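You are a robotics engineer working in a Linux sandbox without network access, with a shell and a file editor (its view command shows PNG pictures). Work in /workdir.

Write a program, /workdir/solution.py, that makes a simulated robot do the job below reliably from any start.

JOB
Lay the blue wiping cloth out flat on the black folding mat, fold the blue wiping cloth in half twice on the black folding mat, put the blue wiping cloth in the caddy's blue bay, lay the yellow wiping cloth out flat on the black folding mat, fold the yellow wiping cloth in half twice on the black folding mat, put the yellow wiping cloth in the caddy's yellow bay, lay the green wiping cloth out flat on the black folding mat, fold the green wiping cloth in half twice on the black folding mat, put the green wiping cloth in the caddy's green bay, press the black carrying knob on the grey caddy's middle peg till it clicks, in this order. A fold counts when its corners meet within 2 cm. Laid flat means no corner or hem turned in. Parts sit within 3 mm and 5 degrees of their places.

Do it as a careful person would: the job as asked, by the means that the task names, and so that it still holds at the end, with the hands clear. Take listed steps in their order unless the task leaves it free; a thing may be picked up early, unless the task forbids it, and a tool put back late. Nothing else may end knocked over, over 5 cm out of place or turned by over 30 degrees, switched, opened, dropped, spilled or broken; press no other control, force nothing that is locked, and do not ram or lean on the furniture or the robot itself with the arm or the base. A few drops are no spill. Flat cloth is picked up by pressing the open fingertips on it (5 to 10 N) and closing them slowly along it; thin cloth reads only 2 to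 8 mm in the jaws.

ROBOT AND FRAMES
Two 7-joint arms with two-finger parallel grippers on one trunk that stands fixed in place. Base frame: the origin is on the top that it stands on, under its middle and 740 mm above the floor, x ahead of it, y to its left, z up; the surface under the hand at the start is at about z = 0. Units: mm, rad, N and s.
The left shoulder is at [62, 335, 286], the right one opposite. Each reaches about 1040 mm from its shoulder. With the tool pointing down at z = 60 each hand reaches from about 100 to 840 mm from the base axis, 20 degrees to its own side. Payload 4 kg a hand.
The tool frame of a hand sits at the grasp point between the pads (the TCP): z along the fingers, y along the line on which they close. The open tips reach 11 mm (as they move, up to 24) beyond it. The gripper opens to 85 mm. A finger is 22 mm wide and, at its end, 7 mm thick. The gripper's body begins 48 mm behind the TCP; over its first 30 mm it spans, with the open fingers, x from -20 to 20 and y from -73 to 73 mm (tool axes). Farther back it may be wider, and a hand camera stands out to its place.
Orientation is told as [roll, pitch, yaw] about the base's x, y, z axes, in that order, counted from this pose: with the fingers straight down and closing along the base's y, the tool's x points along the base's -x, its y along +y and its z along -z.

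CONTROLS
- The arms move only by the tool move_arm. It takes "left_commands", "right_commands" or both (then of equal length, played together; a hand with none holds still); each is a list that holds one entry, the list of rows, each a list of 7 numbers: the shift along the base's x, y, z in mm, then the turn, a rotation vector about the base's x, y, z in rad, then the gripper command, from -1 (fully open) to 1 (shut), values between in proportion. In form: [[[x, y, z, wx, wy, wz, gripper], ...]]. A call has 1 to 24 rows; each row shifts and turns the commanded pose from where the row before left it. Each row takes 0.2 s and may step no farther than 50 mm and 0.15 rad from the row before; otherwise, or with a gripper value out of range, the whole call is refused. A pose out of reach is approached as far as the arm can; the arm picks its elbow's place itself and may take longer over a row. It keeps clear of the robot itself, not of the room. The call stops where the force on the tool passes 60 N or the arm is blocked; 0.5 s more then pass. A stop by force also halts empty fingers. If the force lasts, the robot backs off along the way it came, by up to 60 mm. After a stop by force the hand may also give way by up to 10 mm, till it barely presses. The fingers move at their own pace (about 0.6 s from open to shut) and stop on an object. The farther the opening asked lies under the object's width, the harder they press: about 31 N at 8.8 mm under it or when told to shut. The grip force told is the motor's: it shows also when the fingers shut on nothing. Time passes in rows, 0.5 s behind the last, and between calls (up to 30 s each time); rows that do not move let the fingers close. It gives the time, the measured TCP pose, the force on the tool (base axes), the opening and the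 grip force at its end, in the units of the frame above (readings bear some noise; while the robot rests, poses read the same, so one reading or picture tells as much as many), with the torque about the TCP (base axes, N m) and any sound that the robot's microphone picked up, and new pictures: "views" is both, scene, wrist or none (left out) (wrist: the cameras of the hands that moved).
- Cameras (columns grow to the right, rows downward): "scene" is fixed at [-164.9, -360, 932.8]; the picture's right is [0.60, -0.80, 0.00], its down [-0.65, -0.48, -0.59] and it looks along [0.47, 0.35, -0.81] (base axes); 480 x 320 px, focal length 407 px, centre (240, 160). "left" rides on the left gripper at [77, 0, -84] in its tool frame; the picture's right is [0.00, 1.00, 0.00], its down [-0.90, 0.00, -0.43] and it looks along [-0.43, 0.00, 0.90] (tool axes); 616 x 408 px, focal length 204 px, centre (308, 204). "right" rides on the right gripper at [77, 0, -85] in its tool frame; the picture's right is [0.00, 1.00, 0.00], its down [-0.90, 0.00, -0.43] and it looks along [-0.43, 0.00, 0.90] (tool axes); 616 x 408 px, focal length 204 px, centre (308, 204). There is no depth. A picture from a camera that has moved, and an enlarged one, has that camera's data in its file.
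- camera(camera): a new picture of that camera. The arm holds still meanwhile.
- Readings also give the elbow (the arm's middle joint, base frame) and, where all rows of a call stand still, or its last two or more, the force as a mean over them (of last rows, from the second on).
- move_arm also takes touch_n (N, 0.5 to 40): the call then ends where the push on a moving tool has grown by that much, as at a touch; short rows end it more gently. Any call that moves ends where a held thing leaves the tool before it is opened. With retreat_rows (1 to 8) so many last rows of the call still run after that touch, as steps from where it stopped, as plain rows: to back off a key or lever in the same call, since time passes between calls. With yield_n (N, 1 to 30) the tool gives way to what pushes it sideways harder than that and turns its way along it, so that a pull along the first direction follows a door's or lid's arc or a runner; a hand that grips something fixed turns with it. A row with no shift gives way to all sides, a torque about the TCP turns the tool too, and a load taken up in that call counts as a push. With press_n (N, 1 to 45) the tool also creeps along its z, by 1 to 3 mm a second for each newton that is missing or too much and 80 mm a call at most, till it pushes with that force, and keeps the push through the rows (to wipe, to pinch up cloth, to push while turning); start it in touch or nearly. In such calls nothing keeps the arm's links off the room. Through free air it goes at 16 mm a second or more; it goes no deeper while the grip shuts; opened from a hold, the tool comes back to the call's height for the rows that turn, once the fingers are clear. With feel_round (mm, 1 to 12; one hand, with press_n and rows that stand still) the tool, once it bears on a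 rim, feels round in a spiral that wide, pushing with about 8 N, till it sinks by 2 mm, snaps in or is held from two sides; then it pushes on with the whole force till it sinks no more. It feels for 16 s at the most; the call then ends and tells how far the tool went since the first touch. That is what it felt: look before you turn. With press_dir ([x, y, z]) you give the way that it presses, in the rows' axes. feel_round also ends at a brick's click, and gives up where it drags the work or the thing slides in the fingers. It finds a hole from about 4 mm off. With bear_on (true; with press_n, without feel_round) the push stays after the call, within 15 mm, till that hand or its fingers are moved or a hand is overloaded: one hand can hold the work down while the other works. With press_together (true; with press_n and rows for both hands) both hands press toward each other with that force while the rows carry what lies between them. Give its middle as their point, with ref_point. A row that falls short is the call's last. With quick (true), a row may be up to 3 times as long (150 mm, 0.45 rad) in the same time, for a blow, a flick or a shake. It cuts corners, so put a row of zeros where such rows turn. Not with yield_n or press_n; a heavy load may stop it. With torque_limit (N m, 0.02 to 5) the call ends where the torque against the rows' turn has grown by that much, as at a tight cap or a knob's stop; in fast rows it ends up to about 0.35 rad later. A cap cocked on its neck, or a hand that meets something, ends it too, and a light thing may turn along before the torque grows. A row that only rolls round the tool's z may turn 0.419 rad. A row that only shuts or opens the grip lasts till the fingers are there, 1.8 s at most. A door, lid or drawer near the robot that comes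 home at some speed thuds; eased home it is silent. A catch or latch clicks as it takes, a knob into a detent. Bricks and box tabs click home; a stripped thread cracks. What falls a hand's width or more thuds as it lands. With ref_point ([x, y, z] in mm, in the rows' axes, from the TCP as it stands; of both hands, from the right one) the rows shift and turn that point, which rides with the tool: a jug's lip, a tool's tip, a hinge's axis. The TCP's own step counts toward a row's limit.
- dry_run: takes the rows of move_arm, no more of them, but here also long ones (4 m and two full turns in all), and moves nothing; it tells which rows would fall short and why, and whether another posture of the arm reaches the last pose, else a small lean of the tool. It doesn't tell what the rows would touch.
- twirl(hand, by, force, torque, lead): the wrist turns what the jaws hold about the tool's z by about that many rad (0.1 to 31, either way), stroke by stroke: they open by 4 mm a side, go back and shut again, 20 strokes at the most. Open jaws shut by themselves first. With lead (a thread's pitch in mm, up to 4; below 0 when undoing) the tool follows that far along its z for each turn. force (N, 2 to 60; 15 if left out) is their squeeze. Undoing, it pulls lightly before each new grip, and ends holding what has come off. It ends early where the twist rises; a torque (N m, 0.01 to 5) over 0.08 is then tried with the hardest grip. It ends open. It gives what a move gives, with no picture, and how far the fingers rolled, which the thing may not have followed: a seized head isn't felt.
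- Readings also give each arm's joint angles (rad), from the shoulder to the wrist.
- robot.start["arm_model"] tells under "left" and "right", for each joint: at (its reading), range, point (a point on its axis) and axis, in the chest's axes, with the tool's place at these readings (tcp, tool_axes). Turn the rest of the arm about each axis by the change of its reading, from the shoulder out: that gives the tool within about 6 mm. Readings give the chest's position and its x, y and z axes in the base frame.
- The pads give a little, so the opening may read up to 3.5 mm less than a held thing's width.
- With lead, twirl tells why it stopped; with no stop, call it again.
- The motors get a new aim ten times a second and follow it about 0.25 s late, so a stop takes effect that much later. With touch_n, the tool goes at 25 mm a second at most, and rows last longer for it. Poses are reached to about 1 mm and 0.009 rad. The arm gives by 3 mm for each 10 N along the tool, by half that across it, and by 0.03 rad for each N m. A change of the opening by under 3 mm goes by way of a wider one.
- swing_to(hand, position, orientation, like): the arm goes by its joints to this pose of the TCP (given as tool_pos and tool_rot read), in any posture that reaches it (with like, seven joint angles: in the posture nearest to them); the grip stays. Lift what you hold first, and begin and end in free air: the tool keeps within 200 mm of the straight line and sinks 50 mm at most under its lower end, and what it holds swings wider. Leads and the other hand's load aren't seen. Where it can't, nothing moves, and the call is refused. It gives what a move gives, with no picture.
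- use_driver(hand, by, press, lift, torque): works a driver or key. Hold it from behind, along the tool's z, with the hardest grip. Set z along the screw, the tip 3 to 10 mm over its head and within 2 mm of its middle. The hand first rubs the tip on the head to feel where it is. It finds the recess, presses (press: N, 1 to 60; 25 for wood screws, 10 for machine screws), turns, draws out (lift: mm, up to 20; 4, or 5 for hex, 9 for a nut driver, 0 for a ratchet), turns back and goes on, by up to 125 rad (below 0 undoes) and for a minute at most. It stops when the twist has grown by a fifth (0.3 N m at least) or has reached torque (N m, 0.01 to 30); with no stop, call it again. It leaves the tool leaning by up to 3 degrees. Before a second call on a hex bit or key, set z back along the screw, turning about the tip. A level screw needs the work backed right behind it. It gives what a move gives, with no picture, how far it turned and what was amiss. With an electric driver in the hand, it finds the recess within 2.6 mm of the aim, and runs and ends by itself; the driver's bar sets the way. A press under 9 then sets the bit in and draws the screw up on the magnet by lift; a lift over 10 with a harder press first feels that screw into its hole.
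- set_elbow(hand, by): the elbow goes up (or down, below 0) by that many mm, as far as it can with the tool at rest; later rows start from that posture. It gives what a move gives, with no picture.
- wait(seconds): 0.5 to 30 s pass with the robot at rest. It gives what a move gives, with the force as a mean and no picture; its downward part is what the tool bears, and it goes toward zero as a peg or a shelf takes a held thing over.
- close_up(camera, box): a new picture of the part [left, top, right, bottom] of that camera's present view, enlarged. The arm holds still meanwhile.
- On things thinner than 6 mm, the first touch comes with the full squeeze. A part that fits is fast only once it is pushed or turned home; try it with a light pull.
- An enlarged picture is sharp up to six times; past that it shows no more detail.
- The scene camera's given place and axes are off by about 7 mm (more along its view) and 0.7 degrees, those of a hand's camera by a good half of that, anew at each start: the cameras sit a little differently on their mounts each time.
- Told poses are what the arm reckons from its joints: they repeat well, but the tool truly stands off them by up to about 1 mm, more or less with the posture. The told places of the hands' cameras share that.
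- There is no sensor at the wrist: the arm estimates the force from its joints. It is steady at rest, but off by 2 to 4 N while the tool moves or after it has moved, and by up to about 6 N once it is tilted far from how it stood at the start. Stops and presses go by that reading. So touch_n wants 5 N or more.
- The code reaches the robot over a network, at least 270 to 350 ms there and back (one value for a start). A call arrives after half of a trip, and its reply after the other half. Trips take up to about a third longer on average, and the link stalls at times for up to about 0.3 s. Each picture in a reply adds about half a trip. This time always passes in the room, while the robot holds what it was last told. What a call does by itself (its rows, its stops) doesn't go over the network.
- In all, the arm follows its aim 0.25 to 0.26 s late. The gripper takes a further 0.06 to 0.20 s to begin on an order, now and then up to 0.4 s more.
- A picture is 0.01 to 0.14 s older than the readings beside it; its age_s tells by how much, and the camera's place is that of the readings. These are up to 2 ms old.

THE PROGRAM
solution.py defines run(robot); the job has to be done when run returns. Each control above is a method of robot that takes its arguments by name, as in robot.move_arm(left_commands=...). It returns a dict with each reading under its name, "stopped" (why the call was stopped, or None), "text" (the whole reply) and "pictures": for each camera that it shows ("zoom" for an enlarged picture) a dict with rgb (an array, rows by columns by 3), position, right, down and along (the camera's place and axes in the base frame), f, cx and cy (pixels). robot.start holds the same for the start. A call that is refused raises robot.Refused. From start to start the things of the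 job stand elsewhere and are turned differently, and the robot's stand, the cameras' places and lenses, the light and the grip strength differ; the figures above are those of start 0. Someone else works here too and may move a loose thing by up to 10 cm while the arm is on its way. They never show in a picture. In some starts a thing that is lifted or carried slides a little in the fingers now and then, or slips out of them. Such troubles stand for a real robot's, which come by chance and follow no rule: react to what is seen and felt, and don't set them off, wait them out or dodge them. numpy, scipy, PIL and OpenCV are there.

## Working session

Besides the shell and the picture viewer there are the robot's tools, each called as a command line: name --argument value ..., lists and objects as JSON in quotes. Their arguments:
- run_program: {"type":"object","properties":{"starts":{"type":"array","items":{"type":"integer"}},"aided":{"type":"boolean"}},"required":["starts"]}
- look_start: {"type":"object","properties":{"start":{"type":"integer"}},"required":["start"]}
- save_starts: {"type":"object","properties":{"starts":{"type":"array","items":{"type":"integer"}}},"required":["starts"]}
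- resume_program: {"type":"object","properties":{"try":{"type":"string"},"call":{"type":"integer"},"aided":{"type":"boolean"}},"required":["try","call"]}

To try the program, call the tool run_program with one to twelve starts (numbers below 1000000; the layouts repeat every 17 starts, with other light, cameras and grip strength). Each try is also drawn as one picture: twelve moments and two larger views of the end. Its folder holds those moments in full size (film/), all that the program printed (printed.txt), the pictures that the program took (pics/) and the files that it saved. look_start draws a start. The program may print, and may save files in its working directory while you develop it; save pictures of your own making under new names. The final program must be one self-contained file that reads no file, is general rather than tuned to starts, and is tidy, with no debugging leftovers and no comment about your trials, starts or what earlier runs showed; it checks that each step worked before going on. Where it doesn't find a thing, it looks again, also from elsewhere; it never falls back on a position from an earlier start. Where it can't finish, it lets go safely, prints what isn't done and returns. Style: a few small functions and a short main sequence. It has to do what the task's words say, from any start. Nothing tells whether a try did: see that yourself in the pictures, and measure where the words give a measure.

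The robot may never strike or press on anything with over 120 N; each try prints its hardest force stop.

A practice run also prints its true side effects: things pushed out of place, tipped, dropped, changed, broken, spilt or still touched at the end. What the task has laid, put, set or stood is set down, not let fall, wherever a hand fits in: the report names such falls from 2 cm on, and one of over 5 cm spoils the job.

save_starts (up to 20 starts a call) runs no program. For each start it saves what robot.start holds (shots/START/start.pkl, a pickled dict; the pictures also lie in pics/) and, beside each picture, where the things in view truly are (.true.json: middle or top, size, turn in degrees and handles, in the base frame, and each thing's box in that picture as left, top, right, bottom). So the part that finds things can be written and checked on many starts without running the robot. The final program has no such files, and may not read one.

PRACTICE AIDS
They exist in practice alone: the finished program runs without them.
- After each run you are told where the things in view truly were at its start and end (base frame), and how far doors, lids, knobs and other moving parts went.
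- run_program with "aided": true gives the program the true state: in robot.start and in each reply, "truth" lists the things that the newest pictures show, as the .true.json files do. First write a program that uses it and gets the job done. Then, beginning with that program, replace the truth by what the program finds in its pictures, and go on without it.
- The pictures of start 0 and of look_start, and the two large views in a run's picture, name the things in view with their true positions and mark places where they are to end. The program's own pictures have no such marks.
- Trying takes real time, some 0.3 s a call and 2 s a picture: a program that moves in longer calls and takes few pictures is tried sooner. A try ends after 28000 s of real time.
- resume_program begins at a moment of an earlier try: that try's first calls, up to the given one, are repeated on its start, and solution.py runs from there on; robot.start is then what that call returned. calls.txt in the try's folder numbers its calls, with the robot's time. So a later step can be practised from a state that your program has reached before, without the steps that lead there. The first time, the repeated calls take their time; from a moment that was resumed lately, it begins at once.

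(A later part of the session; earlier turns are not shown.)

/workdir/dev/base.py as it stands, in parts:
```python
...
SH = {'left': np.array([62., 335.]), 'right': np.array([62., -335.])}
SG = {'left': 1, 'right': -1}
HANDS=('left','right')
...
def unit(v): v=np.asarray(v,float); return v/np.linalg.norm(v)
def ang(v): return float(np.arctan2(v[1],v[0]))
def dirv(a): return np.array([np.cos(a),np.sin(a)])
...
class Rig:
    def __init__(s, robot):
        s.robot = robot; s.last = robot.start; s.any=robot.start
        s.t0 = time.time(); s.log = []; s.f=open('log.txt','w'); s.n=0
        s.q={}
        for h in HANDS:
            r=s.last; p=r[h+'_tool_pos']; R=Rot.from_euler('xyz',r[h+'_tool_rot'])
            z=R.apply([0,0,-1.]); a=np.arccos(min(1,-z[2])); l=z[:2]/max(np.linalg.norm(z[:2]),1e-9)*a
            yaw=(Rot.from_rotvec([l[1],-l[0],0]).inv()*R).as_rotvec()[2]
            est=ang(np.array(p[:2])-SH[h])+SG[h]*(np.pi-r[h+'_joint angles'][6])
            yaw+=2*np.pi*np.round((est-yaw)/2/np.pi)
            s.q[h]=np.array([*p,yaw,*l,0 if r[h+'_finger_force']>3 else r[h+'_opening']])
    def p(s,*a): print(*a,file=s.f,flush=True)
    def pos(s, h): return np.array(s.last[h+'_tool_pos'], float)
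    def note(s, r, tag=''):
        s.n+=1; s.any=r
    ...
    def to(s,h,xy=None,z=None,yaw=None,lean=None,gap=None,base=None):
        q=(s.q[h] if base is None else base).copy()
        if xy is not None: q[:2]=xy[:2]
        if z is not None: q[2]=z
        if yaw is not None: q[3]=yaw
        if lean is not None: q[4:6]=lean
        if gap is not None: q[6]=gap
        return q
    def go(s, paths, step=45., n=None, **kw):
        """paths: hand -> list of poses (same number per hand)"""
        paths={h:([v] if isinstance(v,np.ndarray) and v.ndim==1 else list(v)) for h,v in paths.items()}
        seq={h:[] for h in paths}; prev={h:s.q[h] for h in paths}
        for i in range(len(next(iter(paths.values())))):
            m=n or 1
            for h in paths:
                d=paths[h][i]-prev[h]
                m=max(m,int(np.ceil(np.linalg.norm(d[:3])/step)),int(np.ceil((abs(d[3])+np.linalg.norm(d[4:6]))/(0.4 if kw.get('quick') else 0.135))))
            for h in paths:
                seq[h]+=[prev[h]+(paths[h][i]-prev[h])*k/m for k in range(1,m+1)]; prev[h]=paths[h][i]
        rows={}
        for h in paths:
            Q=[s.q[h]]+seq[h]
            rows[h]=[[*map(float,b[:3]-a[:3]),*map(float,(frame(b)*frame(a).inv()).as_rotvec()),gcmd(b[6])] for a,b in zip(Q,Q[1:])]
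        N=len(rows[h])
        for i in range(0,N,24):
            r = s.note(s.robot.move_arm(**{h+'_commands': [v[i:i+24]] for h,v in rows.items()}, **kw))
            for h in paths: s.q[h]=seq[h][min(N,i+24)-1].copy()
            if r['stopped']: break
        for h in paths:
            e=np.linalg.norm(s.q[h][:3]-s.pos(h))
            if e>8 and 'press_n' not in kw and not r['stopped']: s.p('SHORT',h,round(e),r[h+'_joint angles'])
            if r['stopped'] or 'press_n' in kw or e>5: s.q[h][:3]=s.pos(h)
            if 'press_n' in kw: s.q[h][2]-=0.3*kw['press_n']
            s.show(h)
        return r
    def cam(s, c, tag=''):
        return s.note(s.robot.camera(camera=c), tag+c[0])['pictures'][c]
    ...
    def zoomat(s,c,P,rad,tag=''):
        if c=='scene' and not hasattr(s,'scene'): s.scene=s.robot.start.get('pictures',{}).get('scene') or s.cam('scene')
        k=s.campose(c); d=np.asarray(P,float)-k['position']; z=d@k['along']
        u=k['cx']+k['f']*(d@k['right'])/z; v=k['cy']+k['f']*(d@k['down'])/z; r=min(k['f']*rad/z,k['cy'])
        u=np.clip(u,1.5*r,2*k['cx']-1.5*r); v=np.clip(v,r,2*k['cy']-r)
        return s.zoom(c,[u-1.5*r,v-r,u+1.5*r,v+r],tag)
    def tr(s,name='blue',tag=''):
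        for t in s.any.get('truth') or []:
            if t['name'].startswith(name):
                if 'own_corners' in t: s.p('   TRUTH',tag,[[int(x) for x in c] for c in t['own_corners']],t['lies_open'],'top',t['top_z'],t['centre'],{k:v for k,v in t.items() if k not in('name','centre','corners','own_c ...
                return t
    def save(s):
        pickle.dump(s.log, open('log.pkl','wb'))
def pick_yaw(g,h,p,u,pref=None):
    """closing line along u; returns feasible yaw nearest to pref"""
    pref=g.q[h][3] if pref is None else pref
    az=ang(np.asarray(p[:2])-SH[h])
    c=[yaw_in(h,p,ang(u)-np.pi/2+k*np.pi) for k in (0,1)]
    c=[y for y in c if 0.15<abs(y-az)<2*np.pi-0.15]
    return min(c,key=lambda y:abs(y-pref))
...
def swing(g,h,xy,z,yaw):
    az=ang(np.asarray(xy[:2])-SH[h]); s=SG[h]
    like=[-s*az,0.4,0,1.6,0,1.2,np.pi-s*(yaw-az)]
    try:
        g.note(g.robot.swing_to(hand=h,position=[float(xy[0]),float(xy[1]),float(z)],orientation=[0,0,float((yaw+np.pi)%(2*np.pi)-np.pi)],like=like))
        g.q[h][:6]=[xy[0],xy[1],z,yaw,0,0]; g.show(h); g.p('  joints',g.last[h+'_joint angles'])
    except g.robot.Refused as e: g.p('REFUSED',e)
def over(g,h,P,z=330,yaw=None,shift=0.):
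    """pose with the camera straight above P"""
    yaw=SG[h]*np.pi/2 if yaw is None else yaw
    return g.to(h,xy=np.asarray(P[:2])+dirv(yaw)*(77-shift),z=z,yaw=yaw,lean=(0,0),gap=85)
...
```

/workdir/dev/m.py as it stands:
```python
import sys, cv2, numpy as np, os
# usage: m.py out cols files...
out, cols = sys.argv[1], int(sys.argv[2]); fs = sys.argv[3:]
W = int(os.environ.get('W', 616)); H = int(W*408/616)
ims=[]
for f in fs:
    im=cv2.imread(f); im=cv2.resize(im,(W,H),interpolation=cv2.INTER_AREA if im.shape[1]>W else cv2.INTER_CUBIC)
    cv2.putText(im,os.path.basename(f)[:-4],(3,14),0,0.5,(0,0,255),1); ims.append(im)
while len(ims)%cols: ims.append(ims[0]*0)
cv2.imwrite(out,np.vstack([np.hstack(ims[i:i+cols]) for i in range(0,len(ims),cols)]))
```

View /workdir/v/a.png

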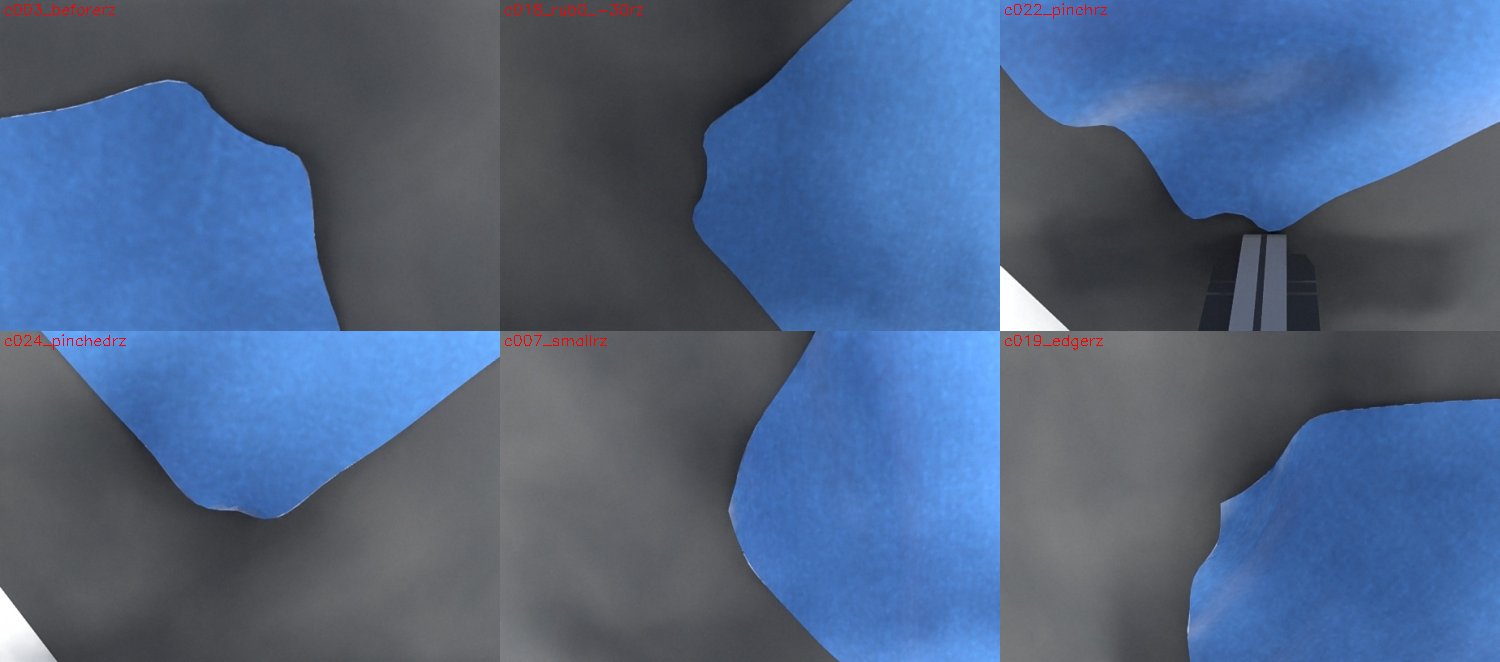

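```bash
cd /workdir; for r in 004 005 006 007 010 011; do echo == $r; grep TRUTH runs/${r}_start5/log.txt | cut -c1-170 | uniq | tail -12; done; sed -n '/^def run/,$p' runs/011_start5/solution.py; ls runs/00[4567]_start5/*.jpg
```

```text
== 004
   TRUTH  [[345, 41, 3], [382, -77, 3], [373, -162, 11], [297, -19, 4]] 0.42 top 53.0 [339.0, -49.0, 17.0] {}
   TRUTH  [[344, 76, 64], [389, -65, 3], [366, -163, 3], [296, -19, 4]] 0.52 top 77.0 [333.0, -29.0, 19.0] {}
   TRUTH up [[359, -3, 294], [364, -192, 283], [394, -244, 164], [367, -34, 85]] 0.26 top 306.0 [356.0, -110.0, 217.0] {}
   TRUTH stretched [[359, 17, 294], [386, -207, 277], [366, -262, 155], [362, -39, 89]] 0.24 top 307.0 [356.0, -116.0, 226.0] {}
   TRUTH laid [[465, 15, 11], [484, -210, 4], [317, -260, 2], [285, -31, 3]] 0.85 top 23.0 [405.0, -112.0, 6.0] {}
   TRUTH released [[472, 26, 9], [480, -202, 3], [317, -258, 3], [286, -30, 3]] 0.86 top 22.0 [406.0, -111.0, 6.0] {}
   TRUTH  [[472, 26, 9], [480, -202, 3], [317, -258, 3], [286, -30, 3]] 0.86 top 22.0 [406.0, -111.0, 6.0] {}
   TRUTH pinched [[477, 27, 3], [481, -202, 3], [332, -235, 2], [312, -49, 2]] 0.8 top 22.0 [406.0, -112.0, 6.0] {}
   TRUTH up [[342, 61, 90], [408, -56, 3], [296, 12, 107], [362, -5, 267]] 0.22 top 286.0 [363.0, -9.0, 140.0] {}
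   TRUTH laid [[437, 63, 1], [453, -31, 3], [340, -109, 3], [259, -6, 4]] 0.4 top 35.0 [370.0, -8.0, 13.0] {}
   TRUTH released [[437, 67, 1], [453, -31, 3], [341, -110, 3], [259, -18, 3]] 0.39 top 35.0 [374.0, -10.0, 13.0] {}
== 005
   TRUTH  [[472, 26, 9], [480, -202, 3], [317, -258, 3], [286, -30, 3]] 0.86 top 22.0 [406.0, -111.0, 6.0] {}
   TRUTH pinched [[476, 27, 4], [480, -202, 3], [340, -221, 6], [321, -54, 2]] 0.77 top 23.0 [406.0, -112.0, 7.0] {}
   TRUTH up [[425, 57, 108], [385, -177, 75], [362, -180, 278], [362, -13, 266]] 0.24 top 288.0 [378.0, -75.0, 195.0] {}
   TRUTH laid [[455, 60, 3], [479, -180, 3], [269, -180, 14], [269, -14, 3]] 0.88 top 26.0 [351.0, -76.0, 5.0] {}
   TRUTH released [[455, 60, 3], [479, -180, 3], [247, -204, 3], [267, -12, 9]] 0.93 top 20.0 [350.0, -76.0, 4.0] {}
   TRUTH  [[455, 60, 3], [479, -180, 3], [247, -204, 3], [267, -12, 9]] 0.93 top 20.0 [350.0, -76.0, 4.0] {}
== 006
   TRUTH  [[472, 26, 9], [480, -202, 3], [317, -258, 3], [286, -30, 3]] 0.86 top 22.0 [406.0, -111.0, 6.0] {}
   TRUTH pinched [[452, -11, 2], [481, -202, 3], [316, -257, 3], [287, -28, 3]] 0.82 top 21.0 [405.0, -113.0, 5.0] {}
   TRUTH up [[397, -16, 350], [370, -66, 177], [456, 8, 77], [387, 21, 187]] 0.12 top 370.0 [405.0, -29.0, 231.0] {}
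   TRUTH wait [[397, -16, 350], [386, -73, 176], [446, 21, 77], [370, 16, 186]] 0.13 top 370.0 [405.0, -28.0, 231.0] {}
   TRUTH shake [[398, -16, 350], [388, -73, 176], [449, 20, 78], [372, 20, 187]] 0.12 top 370.0 [407.0, -28.0, 231.0] {}
   TRUTH shake [[417, -18, 344], [466, -20, 176], [516, 65, 109], [412, 55, 201]] 0.14 top 370.0 [440.0, -1.0, 237.0] {}
   TRUTH wait [[417, -19, 342], [434, -46, 172], [431, 34, 78], [381, 18, 186]] 0.13 top 370.0 [411.0, -21.0, 230.0] {}
== 007
   TRUTH  [[472, 26, 9], [480, -202, 3], [317, -258, 3], [286, -30, 3]] 0.86 top 22.0 [406.0, -111.0, 6.0] {}
   TRUTH pinched [[476, 28, 4], [457, -172, 2], [316, -258, 3], [285, -30, 3]] 0.82 top 26.0 [403.0, -107.0, 6.0] {}
   TRUTH up [[456, -137, 177], [412, -157, 324], [417, -192, 238], [388, -150, 106]] 0.18 top 371.0 [404.0, -145.0, 256.0] {}
   TRUTH turn [[399, -84, 179], [413, -136, 323], [456, -164, 236], [397, -157, 106]] 0.17 top 371.0 [396.0, -141.0, 256.0] {}
   TRUTH turn [[343, -119, 181], [394, -127, 324], [419, -101, 237], [409, -159, 107]] 0.18 top 371.0 [391.0, -145.0, 257.0] {}
   TRUTH turn [[354, -194, 183], [379, -153, 319], [361, -109, 238], [413, -146, 108]] 0.19 top 371.0 [395.0, -155.0, 258.0] {}
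   TRUTH turn [[425, -204, 183], [398, -168, 318], [354, -170, 239], [400, -131, 108]] 0.19 top 371.0 [404.0, -152.0, 258.0] {}
== 010
   TRUTH  [[472, 26, 9], [480, -202, 3], [317, -258, 3], [286, -30, 3]] 0.86 top 22.0 [406.0, -111.0, 6.0] {}
   TRUTH  [[472, 26, 9], [480, -202, 3], [317, -258, 3], [311, -44, 2]] 0.8 top 22.0 [408.0, -112.0, 7.0] {}
   TRUTH  [[472, 26, 9], [480, -202, 3], [317, -258, 3], [293, -30, 3]] 0.85 top 22.0 [406.0, -111.0, 6.0] {}
   TRUTH  [[472, 26, 9], [480, -202, 3], [317, -258, 3], [320, -44, 2]] 0.8 top 24.0 [408.0, -112.0, 7.0] {}
   TRUTH  [[472, 26, 9], [480, -202, 3], [317, -258, 3], [301, -31, 3]] 0.84 top 22.0 [407.0, -111.0, 6.0] {}
   TRUTH  [[476, 29, 3], [480, -200, 3], [298, -250, 3], [277, -17, 2]] 0.91 top 19.0 [396.0, -106.0, 5.0] {}
   TRUTH  [[476, 29, 3], [480, -200, 3], [298, -250, 3], [277, -17, 3]] 0.91 top 19.0 [397.0, -106.0, 5.0] {}
   TRUTH  [[476, 29, 3], [480, -200, 3], [297, -249, 3], [291, -16, 3]] 0.89 top 19.0 [397.0, -106.0, 5.0] {}
   TRUTH  [[476, 29, 3], [480, -200, 3], [297, -249, 3], [275, -13, 3]] 0.9 top 19.0 [397.0, -106.0, 5.0] {}
== 011
   TRUTH  [[472, 26, 9], [480, -202, 3], [317, -258, 3], [288, -28, 3]] 0.84 top 22.0 [406.0, -111.0, 6.0] {}
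   TRUTH shut [[472, 26, 9], [480, -202, 3], [317, -258, 3], [311, -47, 3]] 0.81 top 22.0 [407.0, -112.0, 6.0] {}
   TRUTH mid [[472, 26, 9], [480, -202, 3], [317, -258, 3], [290, -31, 3]] 0.84 top 22.0 [406.0, -111.0, 6.0] {}
   TRUTH  [[472, 26, 9], [480, -202, 3], [317, -258, 3], [290, -31, 3]] 0.84 top 22.0 [406.0, -111.0, 6.0] {}
   TRUTH shut [[481, 30, 5], [480, -202, 3], [310, -253, 3], [323, -39, 5]] 0.82 top 25.0 [406.0, -109.0, 6.0] {}
   TRUTH edge [[480, 30, 3], [481, -200, 3], [306, -250, 3], [289, -28, 3]] 0.87 top 20.0 [403.0, -107.0, 5.0] {}
   TRUTH  [[480, 30, 3], [481, -200, 3], [306, -250, 3], [289, -28, 3]] 0.87 top 20.0 [403.0, -107.0, 5.0] {}
   TRUTH shut [[478, 46, 3], [480, -189, 3], [289, -235, 3], [301, -35, 23]] 0.84 top 23.0 [394.0, -100.0, 6.0] {}
   TRUTH cross [[480, 45, 3], [480, -189, 3], [290, -237, 3], [277, -37, 21]] 0.89 top 23.0 [392.0, -99.0, 5.0] {}
   TRUTH  [[480, 45, 3], [480, -189, 3], [290, -237, 3], [277, -37, 21]] 0.89 top 23.0 [392.0, -99.0, 5.0] {}
   TRUTH shut [[483, 45, 3], [480, -189, 3], [290, -236, 3], [328, -67, 12]] 0.81 top 27.0 [397.0, -101.0, 6.0] {}
   TRUTH deep [[483, 45, 3], [480, -189, 3], [288, -236, 3], [297, -51, 18]] 0.87 top 27.0 [392.0, -99.0, 6.0] {}
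def run(robot):
    g = Rig(robot)
    try:
        u=unit([0.8,-0.6]); h='right'
        def F(tag=''): return np.array(g.tr(tag=tag)['own_corners'][3])
        def see(tag):
            g.go({h:[g.to(h,z=80),g.to(h,xy=g.q[h][:2]+dirv(g.q[h][3])*40,z=110,gap=85)]})
            g.zoomat(h,F(tag),50,tag)
        swing(g,h,(300,-50),150,-2)
        for tag,a,off,gap,lift in (('small',0,-2,30,0),('mid',0,6,46,25),('edge',0.785,6,50,25),('cross',1.57,0,60,25),('deep',0,20,76,40)):
            w=dirv(ang(u)+a); f=F(); p=f[:2]+w*off
            if tag=='cross': p=p+u*5
            pinch(g,{h:(p,w,pick_yaw(g,h,p,w,-1.5))},gap=gap,keep=0 if tag=='cross' else 1,force=6); F('shut')
            p=g.q[h][:2].copy(); z=g.q[h][2]+5
            g.go({h:[g.to(h,z=z+lift),g.to(h,z=z+lift,gap=gap),g.to(h,z=z+lift+1,gap=gap)]},n=3)
            see(tag)
    finally:
        g.save()
runs/004_start5/c008_pinchr.jpg
runs/004_start5/c010_hangsz.jpg
runs/004_start5/c012_tautsz.jpg
runs/004_start5/c013_tautr.jpg
runs/004_start5/c018_laidrz.jpg
runs/004_start5/c022_pinchr.jpg
runs/004_start5/c024_hangsz.jpg
runs/004_start5/c029_laid2rz.jpg
runs/005_start5/c001_c0rz.jpg
runs/005_start5/c002_c1rz.jpg
runs/005_start5/c003_c3rz.jpg
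runs/005_start5/c007_pinchlz.jpg
runs/005_start5/c008_pinchrz.jpg
runs/005_start5/c010_s.jpg
runs/005_start5/c011_hangsz.jpg
runs/005_start5/c016_laid2rz.jpg
runs/005_start5/c017_c1rz.jpg
runs/005_start5/c018_c3rz.jpg
runs/006_start5/c006_allr.jpg
runs/006_start5/c007_uprz.jpg
runs/006_start5/c009_waitrz.jpg
runs/006_start5/c011_shakerz.jpg
runs/006_start5/c013_shakerz.jpg
runs/006_start5/c015_waitrz.jpg
runs/007_start5/c002_s.jpg
runs/007_start5/c003_flatsz.jpg
runs/007_start5/c008_upsz.jpg
runs/007_start5/c011_turnsz.jpg
runs/007_start5/c014_turnsz.jpg
runs/007_start5/c017_turnsz.jpg
runs/007_start5/c020_turnsz.jpg
```

```bash
cd /workdir; python3 - <<'E'
import pickle,glob,re
seen=set()
for f in sorted(glob.glob('runs/012*/log.pkl')):
    for n,tag,r in pickle.load(open(f,'rb')):
        for l in r['text'].split('\n'):
            if re.match(r'(left|right)_|t:|chest',l): continue
            k=re.sub(r'[-\d.]+|left|right','',l)[:150]
            if k not in seen:
                seen.add(k); print(f[5:16],n,l[:420])
E
```

```text
012_start1/ 3 taken
012_start1/ 4 left joints allow a turn about the tool's z of: [1.222, -6.109]
012_start1/ 5 2.81 times; it has an f, cx and cy of its own
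012_start1/ 17 stopped in row 3 (right hand): the force on the tool changed by as much as was asked; the commanded pose now lies on the row's line, as far along as the tool got
012_start1/ 66 the left upper arm leant on something, up to 47 N
012_start1/ 66 hardest press of base, trunk or arm so far: 34 N
012_start1/ 66 stops so far: 1
012_start1/ 66 stopped in row 2 (left hand): the arm was blocked; the commanded pose is now the measured one
012_start1/ 68 stopped in row 2 (left hand): the arm was blocked (upper arm on something outside); the commanded pose is now the measured one
012_start1/ 75 stopped in row 11 (left hand): the arm was blocked (hand on the other arm); the commanded pose is now the measured one
012_start1/ 94 the left forearm leant on something, up to 32 N
012_start1/ 94 stopped in row 3 (left hand): the arm was blocked (forearm on something outside); the commanded pose is now the measured one
012_start11 50 stops so far: 1, the hardest at 89 N
012_start11 50 stopped in row 3 (right hand): the force on the tool passed its limit at 89 N (the readings are from after the stop) (hand on the other arm); the commanded pose is now the measured one
012_start11 53 stopped in row 4 (right hand): the held thing left the tool; the commanded pose is now the measured one
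012_start11 65 left hand out of reach, approached as far as the arm can: row 18 (row 18: joint 4 at its end (1 is at the shoulder); short by 16.0 mm and 0.0 rad)
012_start13 49 right hand out of reach, approached as far as the arm can: row 5 (row 5: the arm would meet the other arm; short by 32.0 mm and 0.105 rad)
012_start16 52 the left wrist leant on something, up to 16 N
012_start2/ 51 right hand out of reach, approached as far as the arm can: row 1 (row 1: the arm would meet the robot's body; short by 0.0 mm and 0.0 rad)
012_start2/ 52 stopped in row 1 (left hand): the arm was blocked (arm near the other arm); the commanded pose is now the measured one
012_start4/ 17 stopped in row 4 (right hand): the force on the tool changed by as much as was asked (hand on the other arm); the commanded pose now lies on the row's line, as far along as the tool got
```

```bash
cd /workdir; python3 - <<'E'
s=open('dev/base.py').read()
old=s[s.index("        s.q={}\n"):s.index("    def p(s,*a)")]
new='''        s.q={}
        for h in HANDS:
            r=s.last; est=ang(s.pos(h)[:2]-SH[h])+SG[h]*(np.pi-r[h+'_joint angles'][6])
            s.q[h]=np.array([*s.meas(h,est),0 if r[h+'_finger_force']>3 else r[h+'_opening']])
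    def meas(s,h,est):
        r=s.last; R=Rot.from_euler('xyz',r[h+'_tool_rot'])
        z=R.apply([0,0,-1.]); a=np.arccos(min(1,-z[2])); l=z[:2]/max(np.linalg.norm(z[:2]),1e-9)*a
        yaw=(Rot.from_rotvec([l[1],-l[0],0]).inv()*R).as_rotvec()[2]
        return np.array([*s.pos(h),yaw+2*np.pi*np.round((est-yaw)/2/np.pi),*l])
'''
s=s.replace(old,new)
s=s.replace("""            if r['stopped'] or 'press_n' in kw or e>5: s.q[h][:3]=s.pos(h)
""","""            if r['stopped'] or 'press_n' in kw or e>5: s.q[h][:3]=s.pos(h)
            m=s.meas(h,s.q[h][3])
            if np.abs(m[3:]-s.q[h][3:6]).max()>0.04: s.q[h][3:6]=m[3:]; s.p('RESYNC rot',h)
""")
s+='''
def pressdrag(g,h,a,b,yaw,z0=2.,force=6,step=8):
    g.go({h:[g.to(h,z=max(70,g.q[h][2])),g.to(h,xy=a,z=70,yaw=yaw,lean=(0,0),gap=0)]},quick=True,step=80)
    g.go({h:g.to(h,z=z0+27)},step=20)
    g.go({h:[g.q[h],g.q[h],g.to(h,xy=b)]},step=step,press_n=force)
    g.go({h:g.to(h,z=70)})
'''
open('dev/base.py','w').write(s)
E
cat > dev/e9.py <<'E'
def run(robot):
    g = Rig(robot)
    try:
        h='right'
        def F(tag=''): return np.array(g.tr(tag=tag)['own_corners'][3])
        def see(tag):
            g.go({h:[g.to(h,xy=F()[:2]+dirv(g.q[h][3])*40,z=110,gap=85)]})
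            g.zoomat(h,F(tag),60,tag)
        g.cam('scene'); swing(g,h,(300,-50),150,-1.0)
        for k in range(2):
            f=F()[:2]; p=f+[25,-25]
            pressdrag(g,h,p,np.array([185,-40.]),-1.0); see('off')
            p=F()[:2]+[130,-100]
            pressdrag(g,h,p,p+[90,-20],-1.0,step=5); see('on')
    finally:
        g.save()
E
cat dev/base.py dev/e9.py > solution.py; grep -c . runs/010_start5/calls.txt; sed -n '20,26p' runs/010_start5/calls.txt | cut -c1-150
```

```text
41
20 46.4 s close_up
21 51.1 s move_arm
22 52.5 s move_arm
23 55.0 s move_arm
24 56.8 s move_arm
25 57.1 s close_up
26 58.9 s move_arm
```

resume_program --try "010_start5" --call 23 --aided true

```text
start 5: the program ran to its end; ended at 104 s after 26 calls; force stops 0; side effects: none; picture: runs/013_start5/film.png
truly, at the start (base frame, mm): blue wiping cloth middle [339.0, -49.0, 17.0], its own corners [[345.0, 41.0, 3.0], [382.0, -77.0, 3.0], [373.0, -162.0, 11.0], [297.0, -19.0, 4.0]], 42% lying open; black folding mat top [360.0, -95.0, 2.0], turned -90.0 degrees; caddy's blue bay top [278.0, 166.0, 4.0], turned -90.0 degrees; yellow wiping cloth middle [246.0, -372.0, 23.0], its own corners [[181.0, -368.0, 5.0], [192.0, -438.0, 6.0], [364.0, -379.0, 1.0], [238.0, -269.0, 1.0]], 33% lying open; caddy's yellow bay top [278.0, 331.0, 4.0], turned -90.0 degrees; green wiping cloth middle [506.0, -396.0, 17.0], its own corners [[432.0, -331.0, 23.0], [527.0, -343.0, 1.0], [599.0, -369.0, 1.0], [562.0, -504.0, 7.0]], 36% lying open; caddy's green bay top [443.0, 166.0, 4.0], turned -90.0 degrees; black carrying knob middle [405.0, 313.0, 29.0], turned -152.0 degrees; grey caddy middle [360.0, 248.0, 27.0], turned -90.0 degrees; glove box middle [670.0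, 140.0, 30.0], turned -93.0 degrees; swab box middle [670.0, -70.0, 23.0], turned -91.0 degrees; hand paste tin middle [670.0, -260.0, 30.0], turned -90.0 degrees
truly, at the end (base frame, mm): blue wiping cloth middle [396.0, -101.0, 4.0], its own corners [[441.0, 59.0, 2.0], [549.0, -157.0, 1.0], [341.0, -266.0, 1.0], [242.0, -49.0, 3.0]], 95% lying open; black folding mat top [360.0, -95.0, 2.0], turned -90.0 degrees; caddy's blue bay top [278.0, 166.0, 4.0], turned -90.0 degrees; yellow wiping cloth middle [246.0, -372.0, 23.0], its own corners [[181.0, -368.0, 5.0], [192.0, -438.0, 6.0], [364.0, -379.0, 1.0], [238.0, -269.0, 1.0]], 33% lying open; caddy's yellow bay top [278.0, 331.0, 4.0], turned -90.0 degrees; green wiping cloth middle [506.0, -396.0, 17.0], its own corners [[432.0, -331.0, 23.0], [527.0, -343.0, 1.0], [599.0, -369.0, 1.0], [562.0, -504.0, 7.0]], 36% lying open; caddy's green bay top [443.0, 166.0, 4.0], turned -90.0 degrees; black carrying knob middle [405.0, 313.0, 29.0], turned -152.0 degrees; grey caddy middle [360.0, 248.0, 27.0], turned -90.0 degrees; glove box middle [670.0, 140.0, 30.0], turned -93.0 degrees; swab box middle [670.0, -70.0, 23.0], turned -91.0 degrees; hand paste tin middle [670.0, -260.0, 30.0], turned -90.0 degrees
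```

```bash
cd /workdir; cat dev/last.sh; dev/last.sh TRUTH | uniq | cut -c1-150
```

```text
#!/bin/bash
cd /workdir; date; D=$(ls -d runs/* | tail -1); echo $D; grep -E "${1:-.}" $D/log.txt | cut -c1-${CW:-150};  W=${W:-500} python3 dev/m.py v/a.png ${COLS:-3} $(ls $D/c*.jpg | grep -v _s.jpg)
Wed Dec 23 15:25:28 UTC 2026
runs/013_start5
   TRUTH  [[472, 26, 9], [480, -202, 3], [317, -258, 3], [289, -30, 3]] 0.85 top 22.0 [406.0, -111.0, 6.0] {}
   TRUTH  [[361, 66, 1], [438, -163, 3], [211, -243, 3], [157, -15, 1]] 0.98 top 13.0 [290.0, -86.0, 3.0] {}
   TRUTH off [[361, 66, 1], [438, -163, 3], [211, -243, 3], [157, -15, 1]] 0.98 top 13.0 [290.0, -86.0, 3.0] {}
   TRUTH  [[361, 66, 1], [438, -163, 3], [211, -243, 3], [157, -15, 1]] 0.98 top 13.0 [290.0, -86.0, 3.0] {}
   TRUTH  [[429, 48, 3], [518, -176, 3], [304, -267, 1], [222, -43, 3]] 0.94 top 17.0 [371.0, -107.0, 4.0] {}
   TRUTH on [[429, 48, 3], [518, -176, 3], [304, -267, 1], [222, -43, 3]] 0.94 top 17.0 [371.0, -107.0, 4.0] {}
   TRUTH  [[429, 48, 3], [518, -176, 3], [304, -267, 1], [222, -43, 3]] 0.94 top 17.0 [371.0, -107.0, 4.0] {}
   TRUTH  [[378, 76, 1], [469, -149, 3], [247, -243, 3], [162, -14, 1]] 0.99 top 12.0 [315.0, -81.0, 3.0] {}
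   TRUTH off [[378, 76, 1], [469, -149, 3], [247, -243, 3], [162, -14, 1]] 0.99 top 12.0 [315.0, -81.0, 3.0] {}
   TRUTH  [[378, 76, 1], [469, -149, 3], [247, -243, 3], [162, -14, 1]] 0.99 top 12.0 [315.0, -81.0, 3.0] {}
   TRUTH  [[441, 59, 2], [549, -157, 1], [341, -266, 1], [242, -49, 3]] 0.95 top 16.0 [396.0, -101.0, 4.0] {}
   TRUTH on [[441, 59, 2], [549, -157, 1], [341, -266, 1], [242, -49, 3]] 0.95 top 16.0 [396.0, -101.0, 4.0] {}
```

View /workdir/v/a.png

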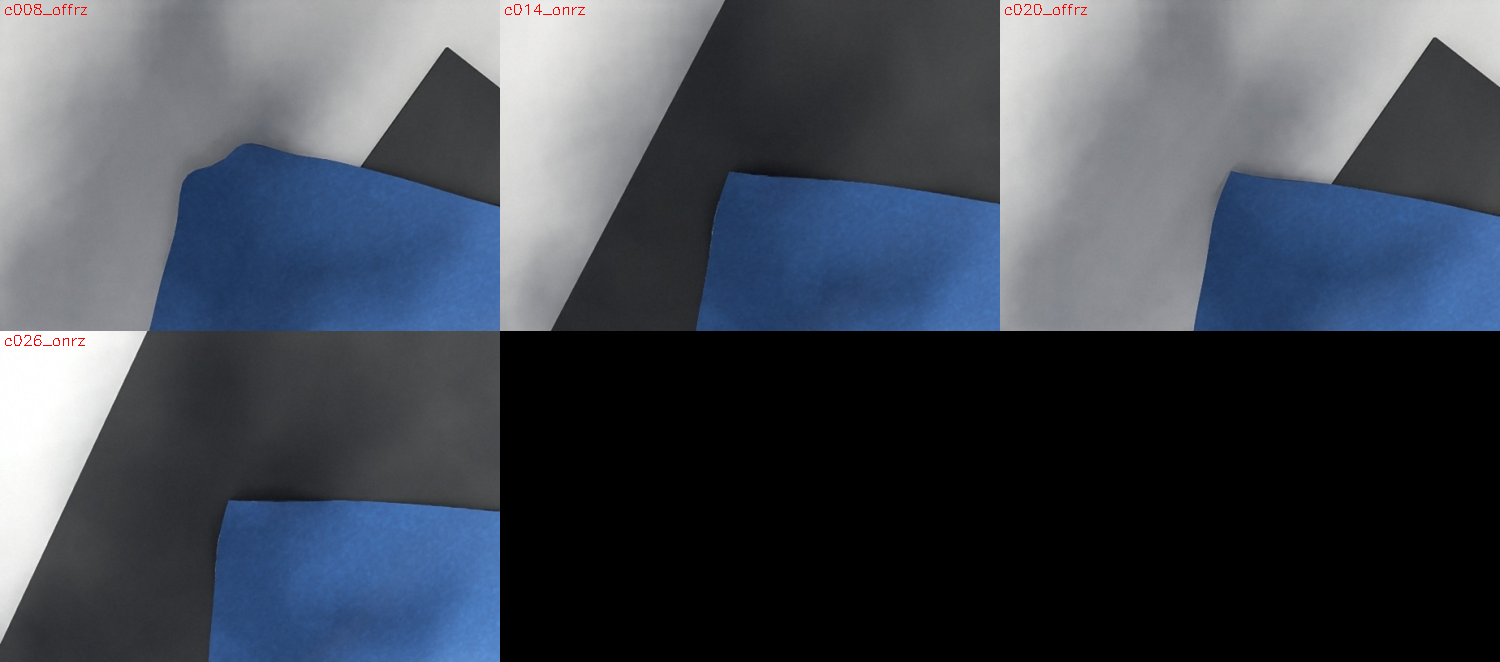

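```bash
cd /workdir
cat >> dev/base.py <<'E'
def park(g,h,mat):
    return g.to(h,xy=(mat[0]+60,170 if h=='left' else -380),z=230,yaw=SG[h]*0.8,lean=(0,0),gap=85)
def view(g,mat,P,tag,name,rad=180,stereo=False):
    g.go({'left':park(g,'left',mat),'right':over(g,'right',P,shift=45)},quick=True,step=90)
    g.zoomat('right',[*P[:2],0],rad,tag); g.tr(name,tag)
    if stereo:
        g.go({'right':g.to('right',xy=g.q['right'][:2]+[70,0])}); g.zoomat('right',[*P[:2],0],rad,tag+'B')
def pinch(g, spec, gap=46., z0=2., force=7, keep=1.):
    g.go({h:g.to(h,xy=p,z=110,yaw=y,lean=(0,0),gap=gap) for h,(p,u,y) in spec.items()},quick=True,step=80)
    g.go({h:g.to(h,z=z0+25) for h in spec},step=30)
    g.go({h:[g.q[h],g.to(h,xy=g.q[h][:2]+u*(keep*gap/4+1),gap=gap/2),g.to(h,xy=g.q[h][:2]+u*(keep*gap/2+2),gap=0)] for h,(p,u,y) in spec.items()},n=4,press_n=force)
def corners(g,name,pairs,inset=18,gap=44,**kw):
    t=g.tr(name); C=np.array(t['own_corners'])[:,:2]; spec={}
    for h,i in pairs.items():
        u=unit(unit(C[(i+1)%4]-C[i])+unit(C[i-1]-C[i])); p=C[i]+u*inset; spec[h]=(p,u,pick_yaw(g,h,p,u,0))
    pinch(g,spec,gap=gap,**kw); return spec
E
cat > dev/e10.py <<'E'
def run(robot):
    g = Rig(robot)
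    try:
        g.cam('scene'); mat=np.array(g.tr('black fold')['top']); name='blue'
        swing(g,'left',(mat[0]+60,170),280,0.8); swing(g,'right',(mat[0]+60,-330),300,-0.8)
        g.cam('scene')
        sp=corners(g,name,{'left':3,'right':2}); g.tr(name,'pinched')
        def P(x,z,half,**k): return {h:g.to(h,xy=(mat[0]+x,mat[1]+SG[h]*half),z=z,yaw=SG[h]*0.785,**k) for h in HANDS}
        g.go(P(-110,45,88),step=20); g.tr(name,'moved')
        g.go(P(-110,45,105),step=4,touch_n=5); g.tr(name,'taut')
        half=(g.q['left'][1]-g.q['right'][1])/2-2
        g.go(P(-110,29,half),step=10)
        g.go({h:[g.q[h],g.to(h,xy=g.q[h][:2]+np.array([-1,SG[h]])*.707*22,gap=44)] for h in HANDS},n=4,press_n=4)
        g.go({h:g.to(h,z=120) for h in HANDS})
        view(g,mat,mat,'unpinched',name)
        C=np.array(g.tr(name)['own_corners'])[:,:2]
        sp=corners(g,name,{'left':3,'right':2}); g.tr(name,'pinched')
        g.zoomat('right',g.pos('right'),50,'held')
        x0=g.q['left'][0]-mat[0]; x1=(C[0][0]+C[1][0])/2-mat[0]-25
        W=[P((x0+x1)/2-np.cos(a)*(x1-x0)/2,40+np.sin(a)*65+a*3,half-2) for a in np.linspace(0.2,np.pi,8)]
        for k,w in enumerate(W):
            for h in HANDS: w[h][3]=SG[h]*0.785*(1-k/7)
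        g.go({h:[w[h] for w in W] for h in HANDS},step=25); g.tr(name,'over')
        g.zoomat('right',g.pos('right'),60,'over'); g.zoomat('scene',mat,150,'over')
        g.go({h:[g.to(h,gap=45,z=g.q[h][2]+1),g.to(h,gap=45,z=120)] for h in HANDS},n=4)
        view(g,mat,mat,'fold1',name,stereo=True)
    finally:
        g.save()
E
cat dev/base.py dev/e10.py > solution.py
```

```text
(no output)
```

resume_program --try "013_start5" --call 48 --aided true

```text
start 5: the program ran to its end; ended at 153 s after 27 calls; force stops 1, the hardest at 65 N; side effects: none; picture: runs/014_start5/film.png
truly, at the start (base frame, mm): blue wiping cloth middle [339.0, -49.0, 17.0], its own corners [[345.0, 41.0, 3.0], [382.0, -77.0, 3.0], [373.0, -162.0, 11.0], [297.0, -19.0, 4.0]], 42% lying open; black folding mat top [360.0, -95.0, 2.0], turned -90.0 degrees; caddy's blue bay top [278.0, 166.0, 4.0], turned -90.0 degrees; yellow wiping cloth middle [246.0, -372.0, 23.0], its own corners [[181.0, -368.0, 5.0], [192.0, -438.0, 6.0], [364.0, -379.0, 1.0], [238.0, -269.0, 1.0]], 33% lying open; caddy's yellow bay top [278.0, 331.0, 4.0], turned -90.0 degrees; green wiping cloth middle [506.0, -396.0, 17.0], its own corners [[432.0, -331.0, 23.0], [527.0, -343.0, 1.0], [599.0, -369.0, 1.0], [562.0, -504.0, 7.0]], 36% lying open; caddy's green bay top [443.0, 166.0, 4.0], turned -90.0 degrees; black carrying knob middle [405.0, 313.0, 29.0], turned -152.0 degrees; grey caddy middle [360.0, 248.0, 27.0], turned -90.0 degrees; glove box middle [670.0, 140.0, 30.0], turned -93.0 degrees; swab box middle [670.0, -70.0, 23.0], turned -91.0 degrees; hand paste tin middle [670.0, -260.0, 30.0], turned -90.0 degrees
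truly, at the end (base frame, mm): blue wiping cloth middle [344.0, -94.0, 4.0], its own corners [[454.0, 34.0, 3.0], [465.0, -208.0, 3.0], [232.0, -220.0, 3.0], [234.0, 12.0, 4.0]], 96% lying open; black folding mat top [360.0, -95.0, 2.0], turned -90.0 degrees; caddy's blue bay top [278.0, 166.0, 4.0], turned -90.0 degrees; yellow wiping cloth middle [246.0, -372.0, 23.0], its own corners [[181.0, -368.0, 5.0], [192.0, -438.0, 6.0], [364.0, -379.0, 1.0], [238.0, -269.0, 1.0]], 33% lying open; caddy's yellow bay top [278.0, 331.0, 4.0], turned -90.0 degrees; green wiping cloth middle [506.0, -396.0, 17.0], its own corners [[432.0, -331.0, 23.0], [527.0, -343.0, 1.0], [599.0, -369.0, 1.0], [562.0, -504.0, 7.0]], 36% lying open; caddy's green bay top [443.0, 166.0, 4.0], turned -90.0 degrees; black carrying knob middle [405.0, 313.0, 29.0], turned -152.0 degrees; grey caddy middle [360.0, 248.0, 27.0], turned -90.0 degrees; glove box middle [670.0, 140.0, 30.0], turned -93.0 degrees; swab box middle [670.0, -70.0, 23.0], turned -91.0 degrees; hand paste tin middle [670.0, -260.0, 30.0], turned -90.0 degrees
```

```bash
cd /workdir; CW=125 dev/last.sh | uniq
```

```text
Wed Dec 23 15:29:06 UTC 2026
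runs/014_start5
#2 [2] t=106.3 l p=[420.6, 169.9, 280.3] yaw=0.80 F=[-1.0, -0.6, -1.5] o=45.2 ff=0.0 j7=1.911 el=[152, 299, 695] 
  joints [0.374, 0.236, -0.052, 1.676, 0.014, 1.229, 1.911]
#3 [6] t=111.1 r p=[420.0, -330.1, 300.3] yaw=-0.80 F=[1.5, -0.3, -1.9] o=85.2 ff=0.1 j7=2.302 el=[118, -347, 702] 
  joints [-0.19, 0.148, -0.218, 1.726, 0.037, 1.267, 2.302]
   TRUTH  [[441, 59, 2], [549, -157, 1], [341, -266, 1], [242, -49, 3]] 0.95 top 16.0 [396.0, -101.0, 4.0] {}
#5 [9] t=114.2 l p=[258.8, -54.4, 109.4] yaw=1.25 F=[0.2, 0.3, -1.5] o=44.0 ff=0.0 j7=0.752 el=[172, 144, 646] 
#5 [9] t=114.2 r p=[346.5, -248.8, 110.1] yaw=-0.33 F=[-0.1, 0.1, -0.7] o=44.0 ff=0.1 j7=2.342 el=[196, -330, 683] 
#6 [10] t=115.6 l p=[259.3, -54.8, 26.9] yaw=1.25 F=[0.8, -0.6, 0.2] o=44.0 ff=0.0 j7=0.731 el=[198, 96, 606] 
#6 [10] t=115.6 r p=[347.2, -249.1, 26.4] yaw=-0.33 F=[0.4, 0.8, 0.0] o=44.0 ff=0.1 j7=2.204 el=[285, -300, 639] 
#7 [18] t=119.0 l p=[281.1, -63.1, 26.7] yaw=1.25 F=[-2.8, 0.4, 8.7] o=2.0 ff=36.7 j7=0.763 el=[212, 95, 599] 
#7 [18] t=119.0 r p=[355.3, -226.8, 26.9] yaw=-0.33 F=[-1.8, -0.1, 6.6] o=1.6 ff=37.3 j7=2.159 el=[286, -286, 638] 
   TRUTH pinched [[441, 58, 2], [550, -157, 1], [354, -232, 2], [281, -63, 3]] 0.9 top 17.0 [397.0, -102.0, 4.0] {}
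#8 [24] t=121.0 l p=[249.8, -6.1, 43.8] yaw=0.78 F=[0.5, 0.7, -1.0] o=2.0 ff=37.1 j7=1.066 el=[213, 141, 629] 
#8 [24] t=121.0 r p=[249.7, -183.0, 43.9] yaw=-0.79 F=[1.2, 1.1, -0.9] o=1.6 ff=36.9 j7=1.637 el=[212, -222, 663] 
   TRUTH moved [[456, 35, 3], [464, -208, 3], [248, -200, 19], [250, -6, 20]] 0.91 top 33.0 [344.0, -92.0, 6.0] {}
#9 [31] t=123.1 l p=[250.7, 4.6, 44.0] yaw=0.79 F=[0.5, -3.5, -0.4] o=2.0 ff=36.6 j7=1.077 el=[214, 146, 632] stopped in row 
#9 [31] t=123.1 r p=[249.5, -194.0, 44.6] yaw=-0.79 F=[0.5, 2.0, -1.2] o=1.6 ff=37.2 j7=1.365 el=[224, -245, 664] stopped in 
   TRUTH taut [[456, 35, 3], [461, -206, 3], [245, -207, 19], [251, 5, 20]] 0.92 top 33.0 [343.0, -89.0, 7.0] {}
#10 [37] t=124.8 l p=[249.6, 3.0, 28.1] yaw=0.79 F=[-0.1, -0.8, 1.1] o=2.0 ff=36.4 j7=1.061 el=[218, 132, 621] 
#10 [37] t=124.8 r p=[249.9, -193.5, 28.5] yaw=-0.79 F=[0.5, 2.7, 1.4] o=1.6 ff=36.7 j7=0.55 el=[267, -257, 644] 
#11 [42] t=126.8 l p=[247.0, 5.3, 26.9] yaw=0.79 F=[0.0, -0.1, 0.8] o=22.0 ff=0.2 j7=1.054 el=[217, 132, 623] stopped in row 
#11 [42] t=126.8 r p=[250.2, -200.4, 27.3] yaw=-0.79 F=[1.8, 2.7, 4.3] o=16.0 ff=0.2 j7=0.574 el=[272, -265, 643] stopped in 
#12 [45] t=128.5 l p=[247.1, 4.8, 121.1] yaw=0.79 F=[0.1, -0.7, -0.9] o=44.0 ff=0.1 j7=1.122 el=[183, 203, 667] 
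#12 [45] t=128.5 r p=[249.7, -200.0, 120.2] yaw=-0.79 F=[0.1, -0.2, -2.8] o=44.0 ff=0.1 j7=1.15 el=[187, -369, 685] 
#13 [46] t=131.1 l p=[419.8, 168.2, 230.3] yaw=0.80 F=[0.8, 0.9, -0.7] o=85.2 ff=0.1 j7=1.838 el=[180, 308, 687] 
#13 [46] t=131.1 r p=[359.2, -126.5, 330.1] yaw=-1.57 F=[0.2, -0.5, -1.0] o=85.2 ff=0.1 j7=0.75 el=[153, -352, 696] 
   TRUTH unpinched [[454, 34, 3], [465, -208, 3], [232, -220, 3], [234, 12, 5]] 0.95 top 14.0 [344.0, -94.0, 4.0] {}
   TRUTH  [[454, 34, 3], [465, -208, 3], [232, -220, 3], [234, 12, 5]] 0.95 top 14.0 [344.0, -94.0, 4.0] {}
#15 [48] t=133.4 l p=[246.7, -1.3, 110.0] yaw=0.83 F=[-0.7, 0.0, -0.4] o=44.0 ff=0.0 j7=1.063 el=[187, 189, 662] 
#15 [48] t=133.4 r p=[243.5, -206.0, 110.2] yaw=-0.76 F=[1.0, 0.5, -2.3] o=43.6 ff=0.1 j7=1.185 el=[186, -358, 686] 
#16 [51] t=137.8 l p=[248.1, -0.7, 28.3] yaw=0.83 F=[-0.2, 0.9, -1.0] o=44.0 ff=0.0 j7=1.004 el=[218, 132, 622] 
#16 [51] t=137.8 r p=[245.2, -206.0, 27.8] yaw=-0.76 F=[2.8, 1.5, -1.8] o=43.6 ff=0.1 j7=0.099 el=[443, -435, 425] 
#17 [53] t=139.2 l p=[249.2, -1.6, 24.0] yaw=0.83 F=[1.2, 2.0, 10.1] o=44.4 ff=1.0 j7=0.995 el=[217, 128, 618] 
#17 [53] t=139.2 r p=[246.9, -204.1, 25.0] yaw=-0.76 F=[1.4, 1.2, 6.2] o=44.4 ff=1.3 j7=0.089 el=[445, -433, 422] 
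   TRUTH pinched [[454, 34, 3], [465, -208, 3], [232, -220, 3], [234, 11, 4]] 0.95 top 14.0 [344.0, -94.0, 4.0] {}
#19 [59] t=144.0 l p=[432.9, 0.2, 47.8] yaw=0.00 F=[-0.2, 0.1, -0.4] o=0.0 ff=27.6 j7=2.026 el=[340, 207, 575] 
#19 [59] t=144.0 r p=[433.3, -191.4, 48.9] yaw=0.00 F=[1.3, 1.5, -2.6] o=0.0 ff=27.4 j7=1.532 el=[439, -502, 346] 
   TRUTH over [[454, 34, 3], [465, -208, 3], [232, -220, 3], [234, 12, 4]] 0.96 top 14.0 [344.0, -94.0, 4.0] {}
#23 [63] t=148.4 l p=[433.2, 0.9, 118.8] yaw=0.00 F=[0.0, -0.6, -1.1] o=44.8 ff=0.1 j7=2.089 el=[310, 227, 608] 
#23 [63] t=148.4 r p=[433.1, -191.2, 119.3] yaw=0.00 F=[0.0, 1.1, -1.8] o=45.2 ff=0.0 j7=1.567 el=[428, -501, 395] 
#24 [64] t=150.6 l p=[418.5, 170.2, 228.9] yaw=0.80 F=[-0.3, -1.7, -1.0] o=84.8 ff=0.1 j7=1.789 el=[185, 321, 687] 
#24 [64] t=150.6 r p=[358.2, -128.4, 330.0] yaw=-1.57 F=[2.3, 0.8, 0.4] o=85.2 ff=0.1 j7=0.511 el=[209, -399, 673] 
   TRUTH fold1 [[454, 34, 3], [465, -208, 3], [232, -220, 3], [234, 12, 4]] 0.96 top 14.0 [344.0, -94.0, 4.0] {}
#26 [66] t=152.3 r p=[428.8, -128.2, 329.1] yaw=-1.57 F=[0.2, 0.9, -3.1] o=85.2 ff=0.0 j7=0.571 el=[265, -392, 648] 
```

View /workdir/v/a.png

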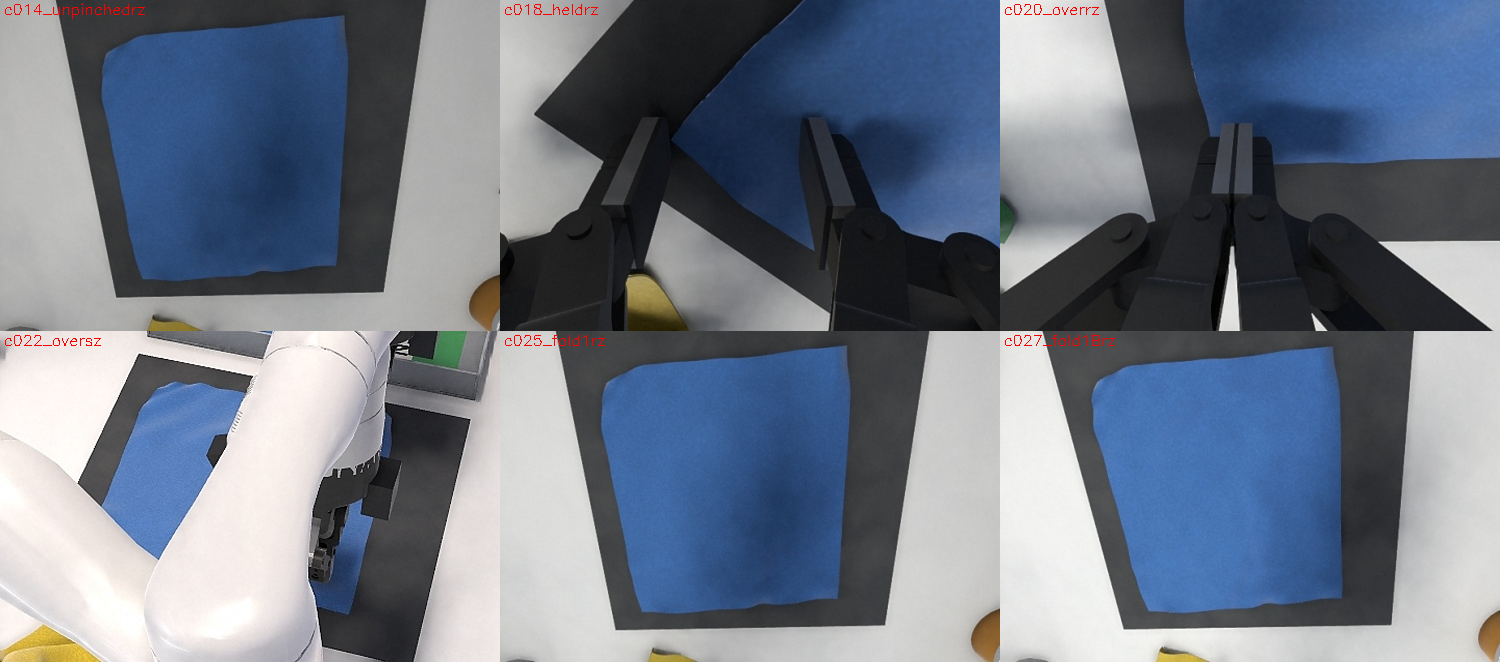

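```bash
cd /workdir; cat > dev/txt.py <<'E'
import pickle,glob,re,sys
for d in sys.argv[1:]:
    for n,tag,r in pickle.load(open(d+'/log.pkl','rb')):
        for l in r['text'].split('\n'):
            if re.match(r'(left|right)_|t:|chest|taken|.*joints allow|.*has an f|stops so far',l) or not l.strip(): continue
            print(d[5:],n,l[:230])
E
python3 dev/txt.py runs/014_start5; W=700 python3 dev/m.py v/a.png 2 start0/pics/000_scene.png $(ls runs/014_start5/film/* | tail -4|head -3)
```

```text
014_start5 9 stopped in row 5 (left hand): the force on the tool changed by as much as was asked; the commanded pose now lies on the row's line, as far along as the tool got
014_start5 11 right hand out of reach, approached as far as the arm can: row 6 (row 6: joint 4 at its end (1 is at the shoulder); short by 3.0 mm and 0.0 rad)
014_start5 11 stopped in row 6 (right hand): the force on the tool passed its limit at 65 N (the readings are from after the stop); the commanded pose is now the measured one
014_start5 17 right hand out of reach, approached as far as the arm can: row 3 (row 3: joint 4 at its end (1 is at the shoulder); short by 0.0 mm and 0.0 rad)
```

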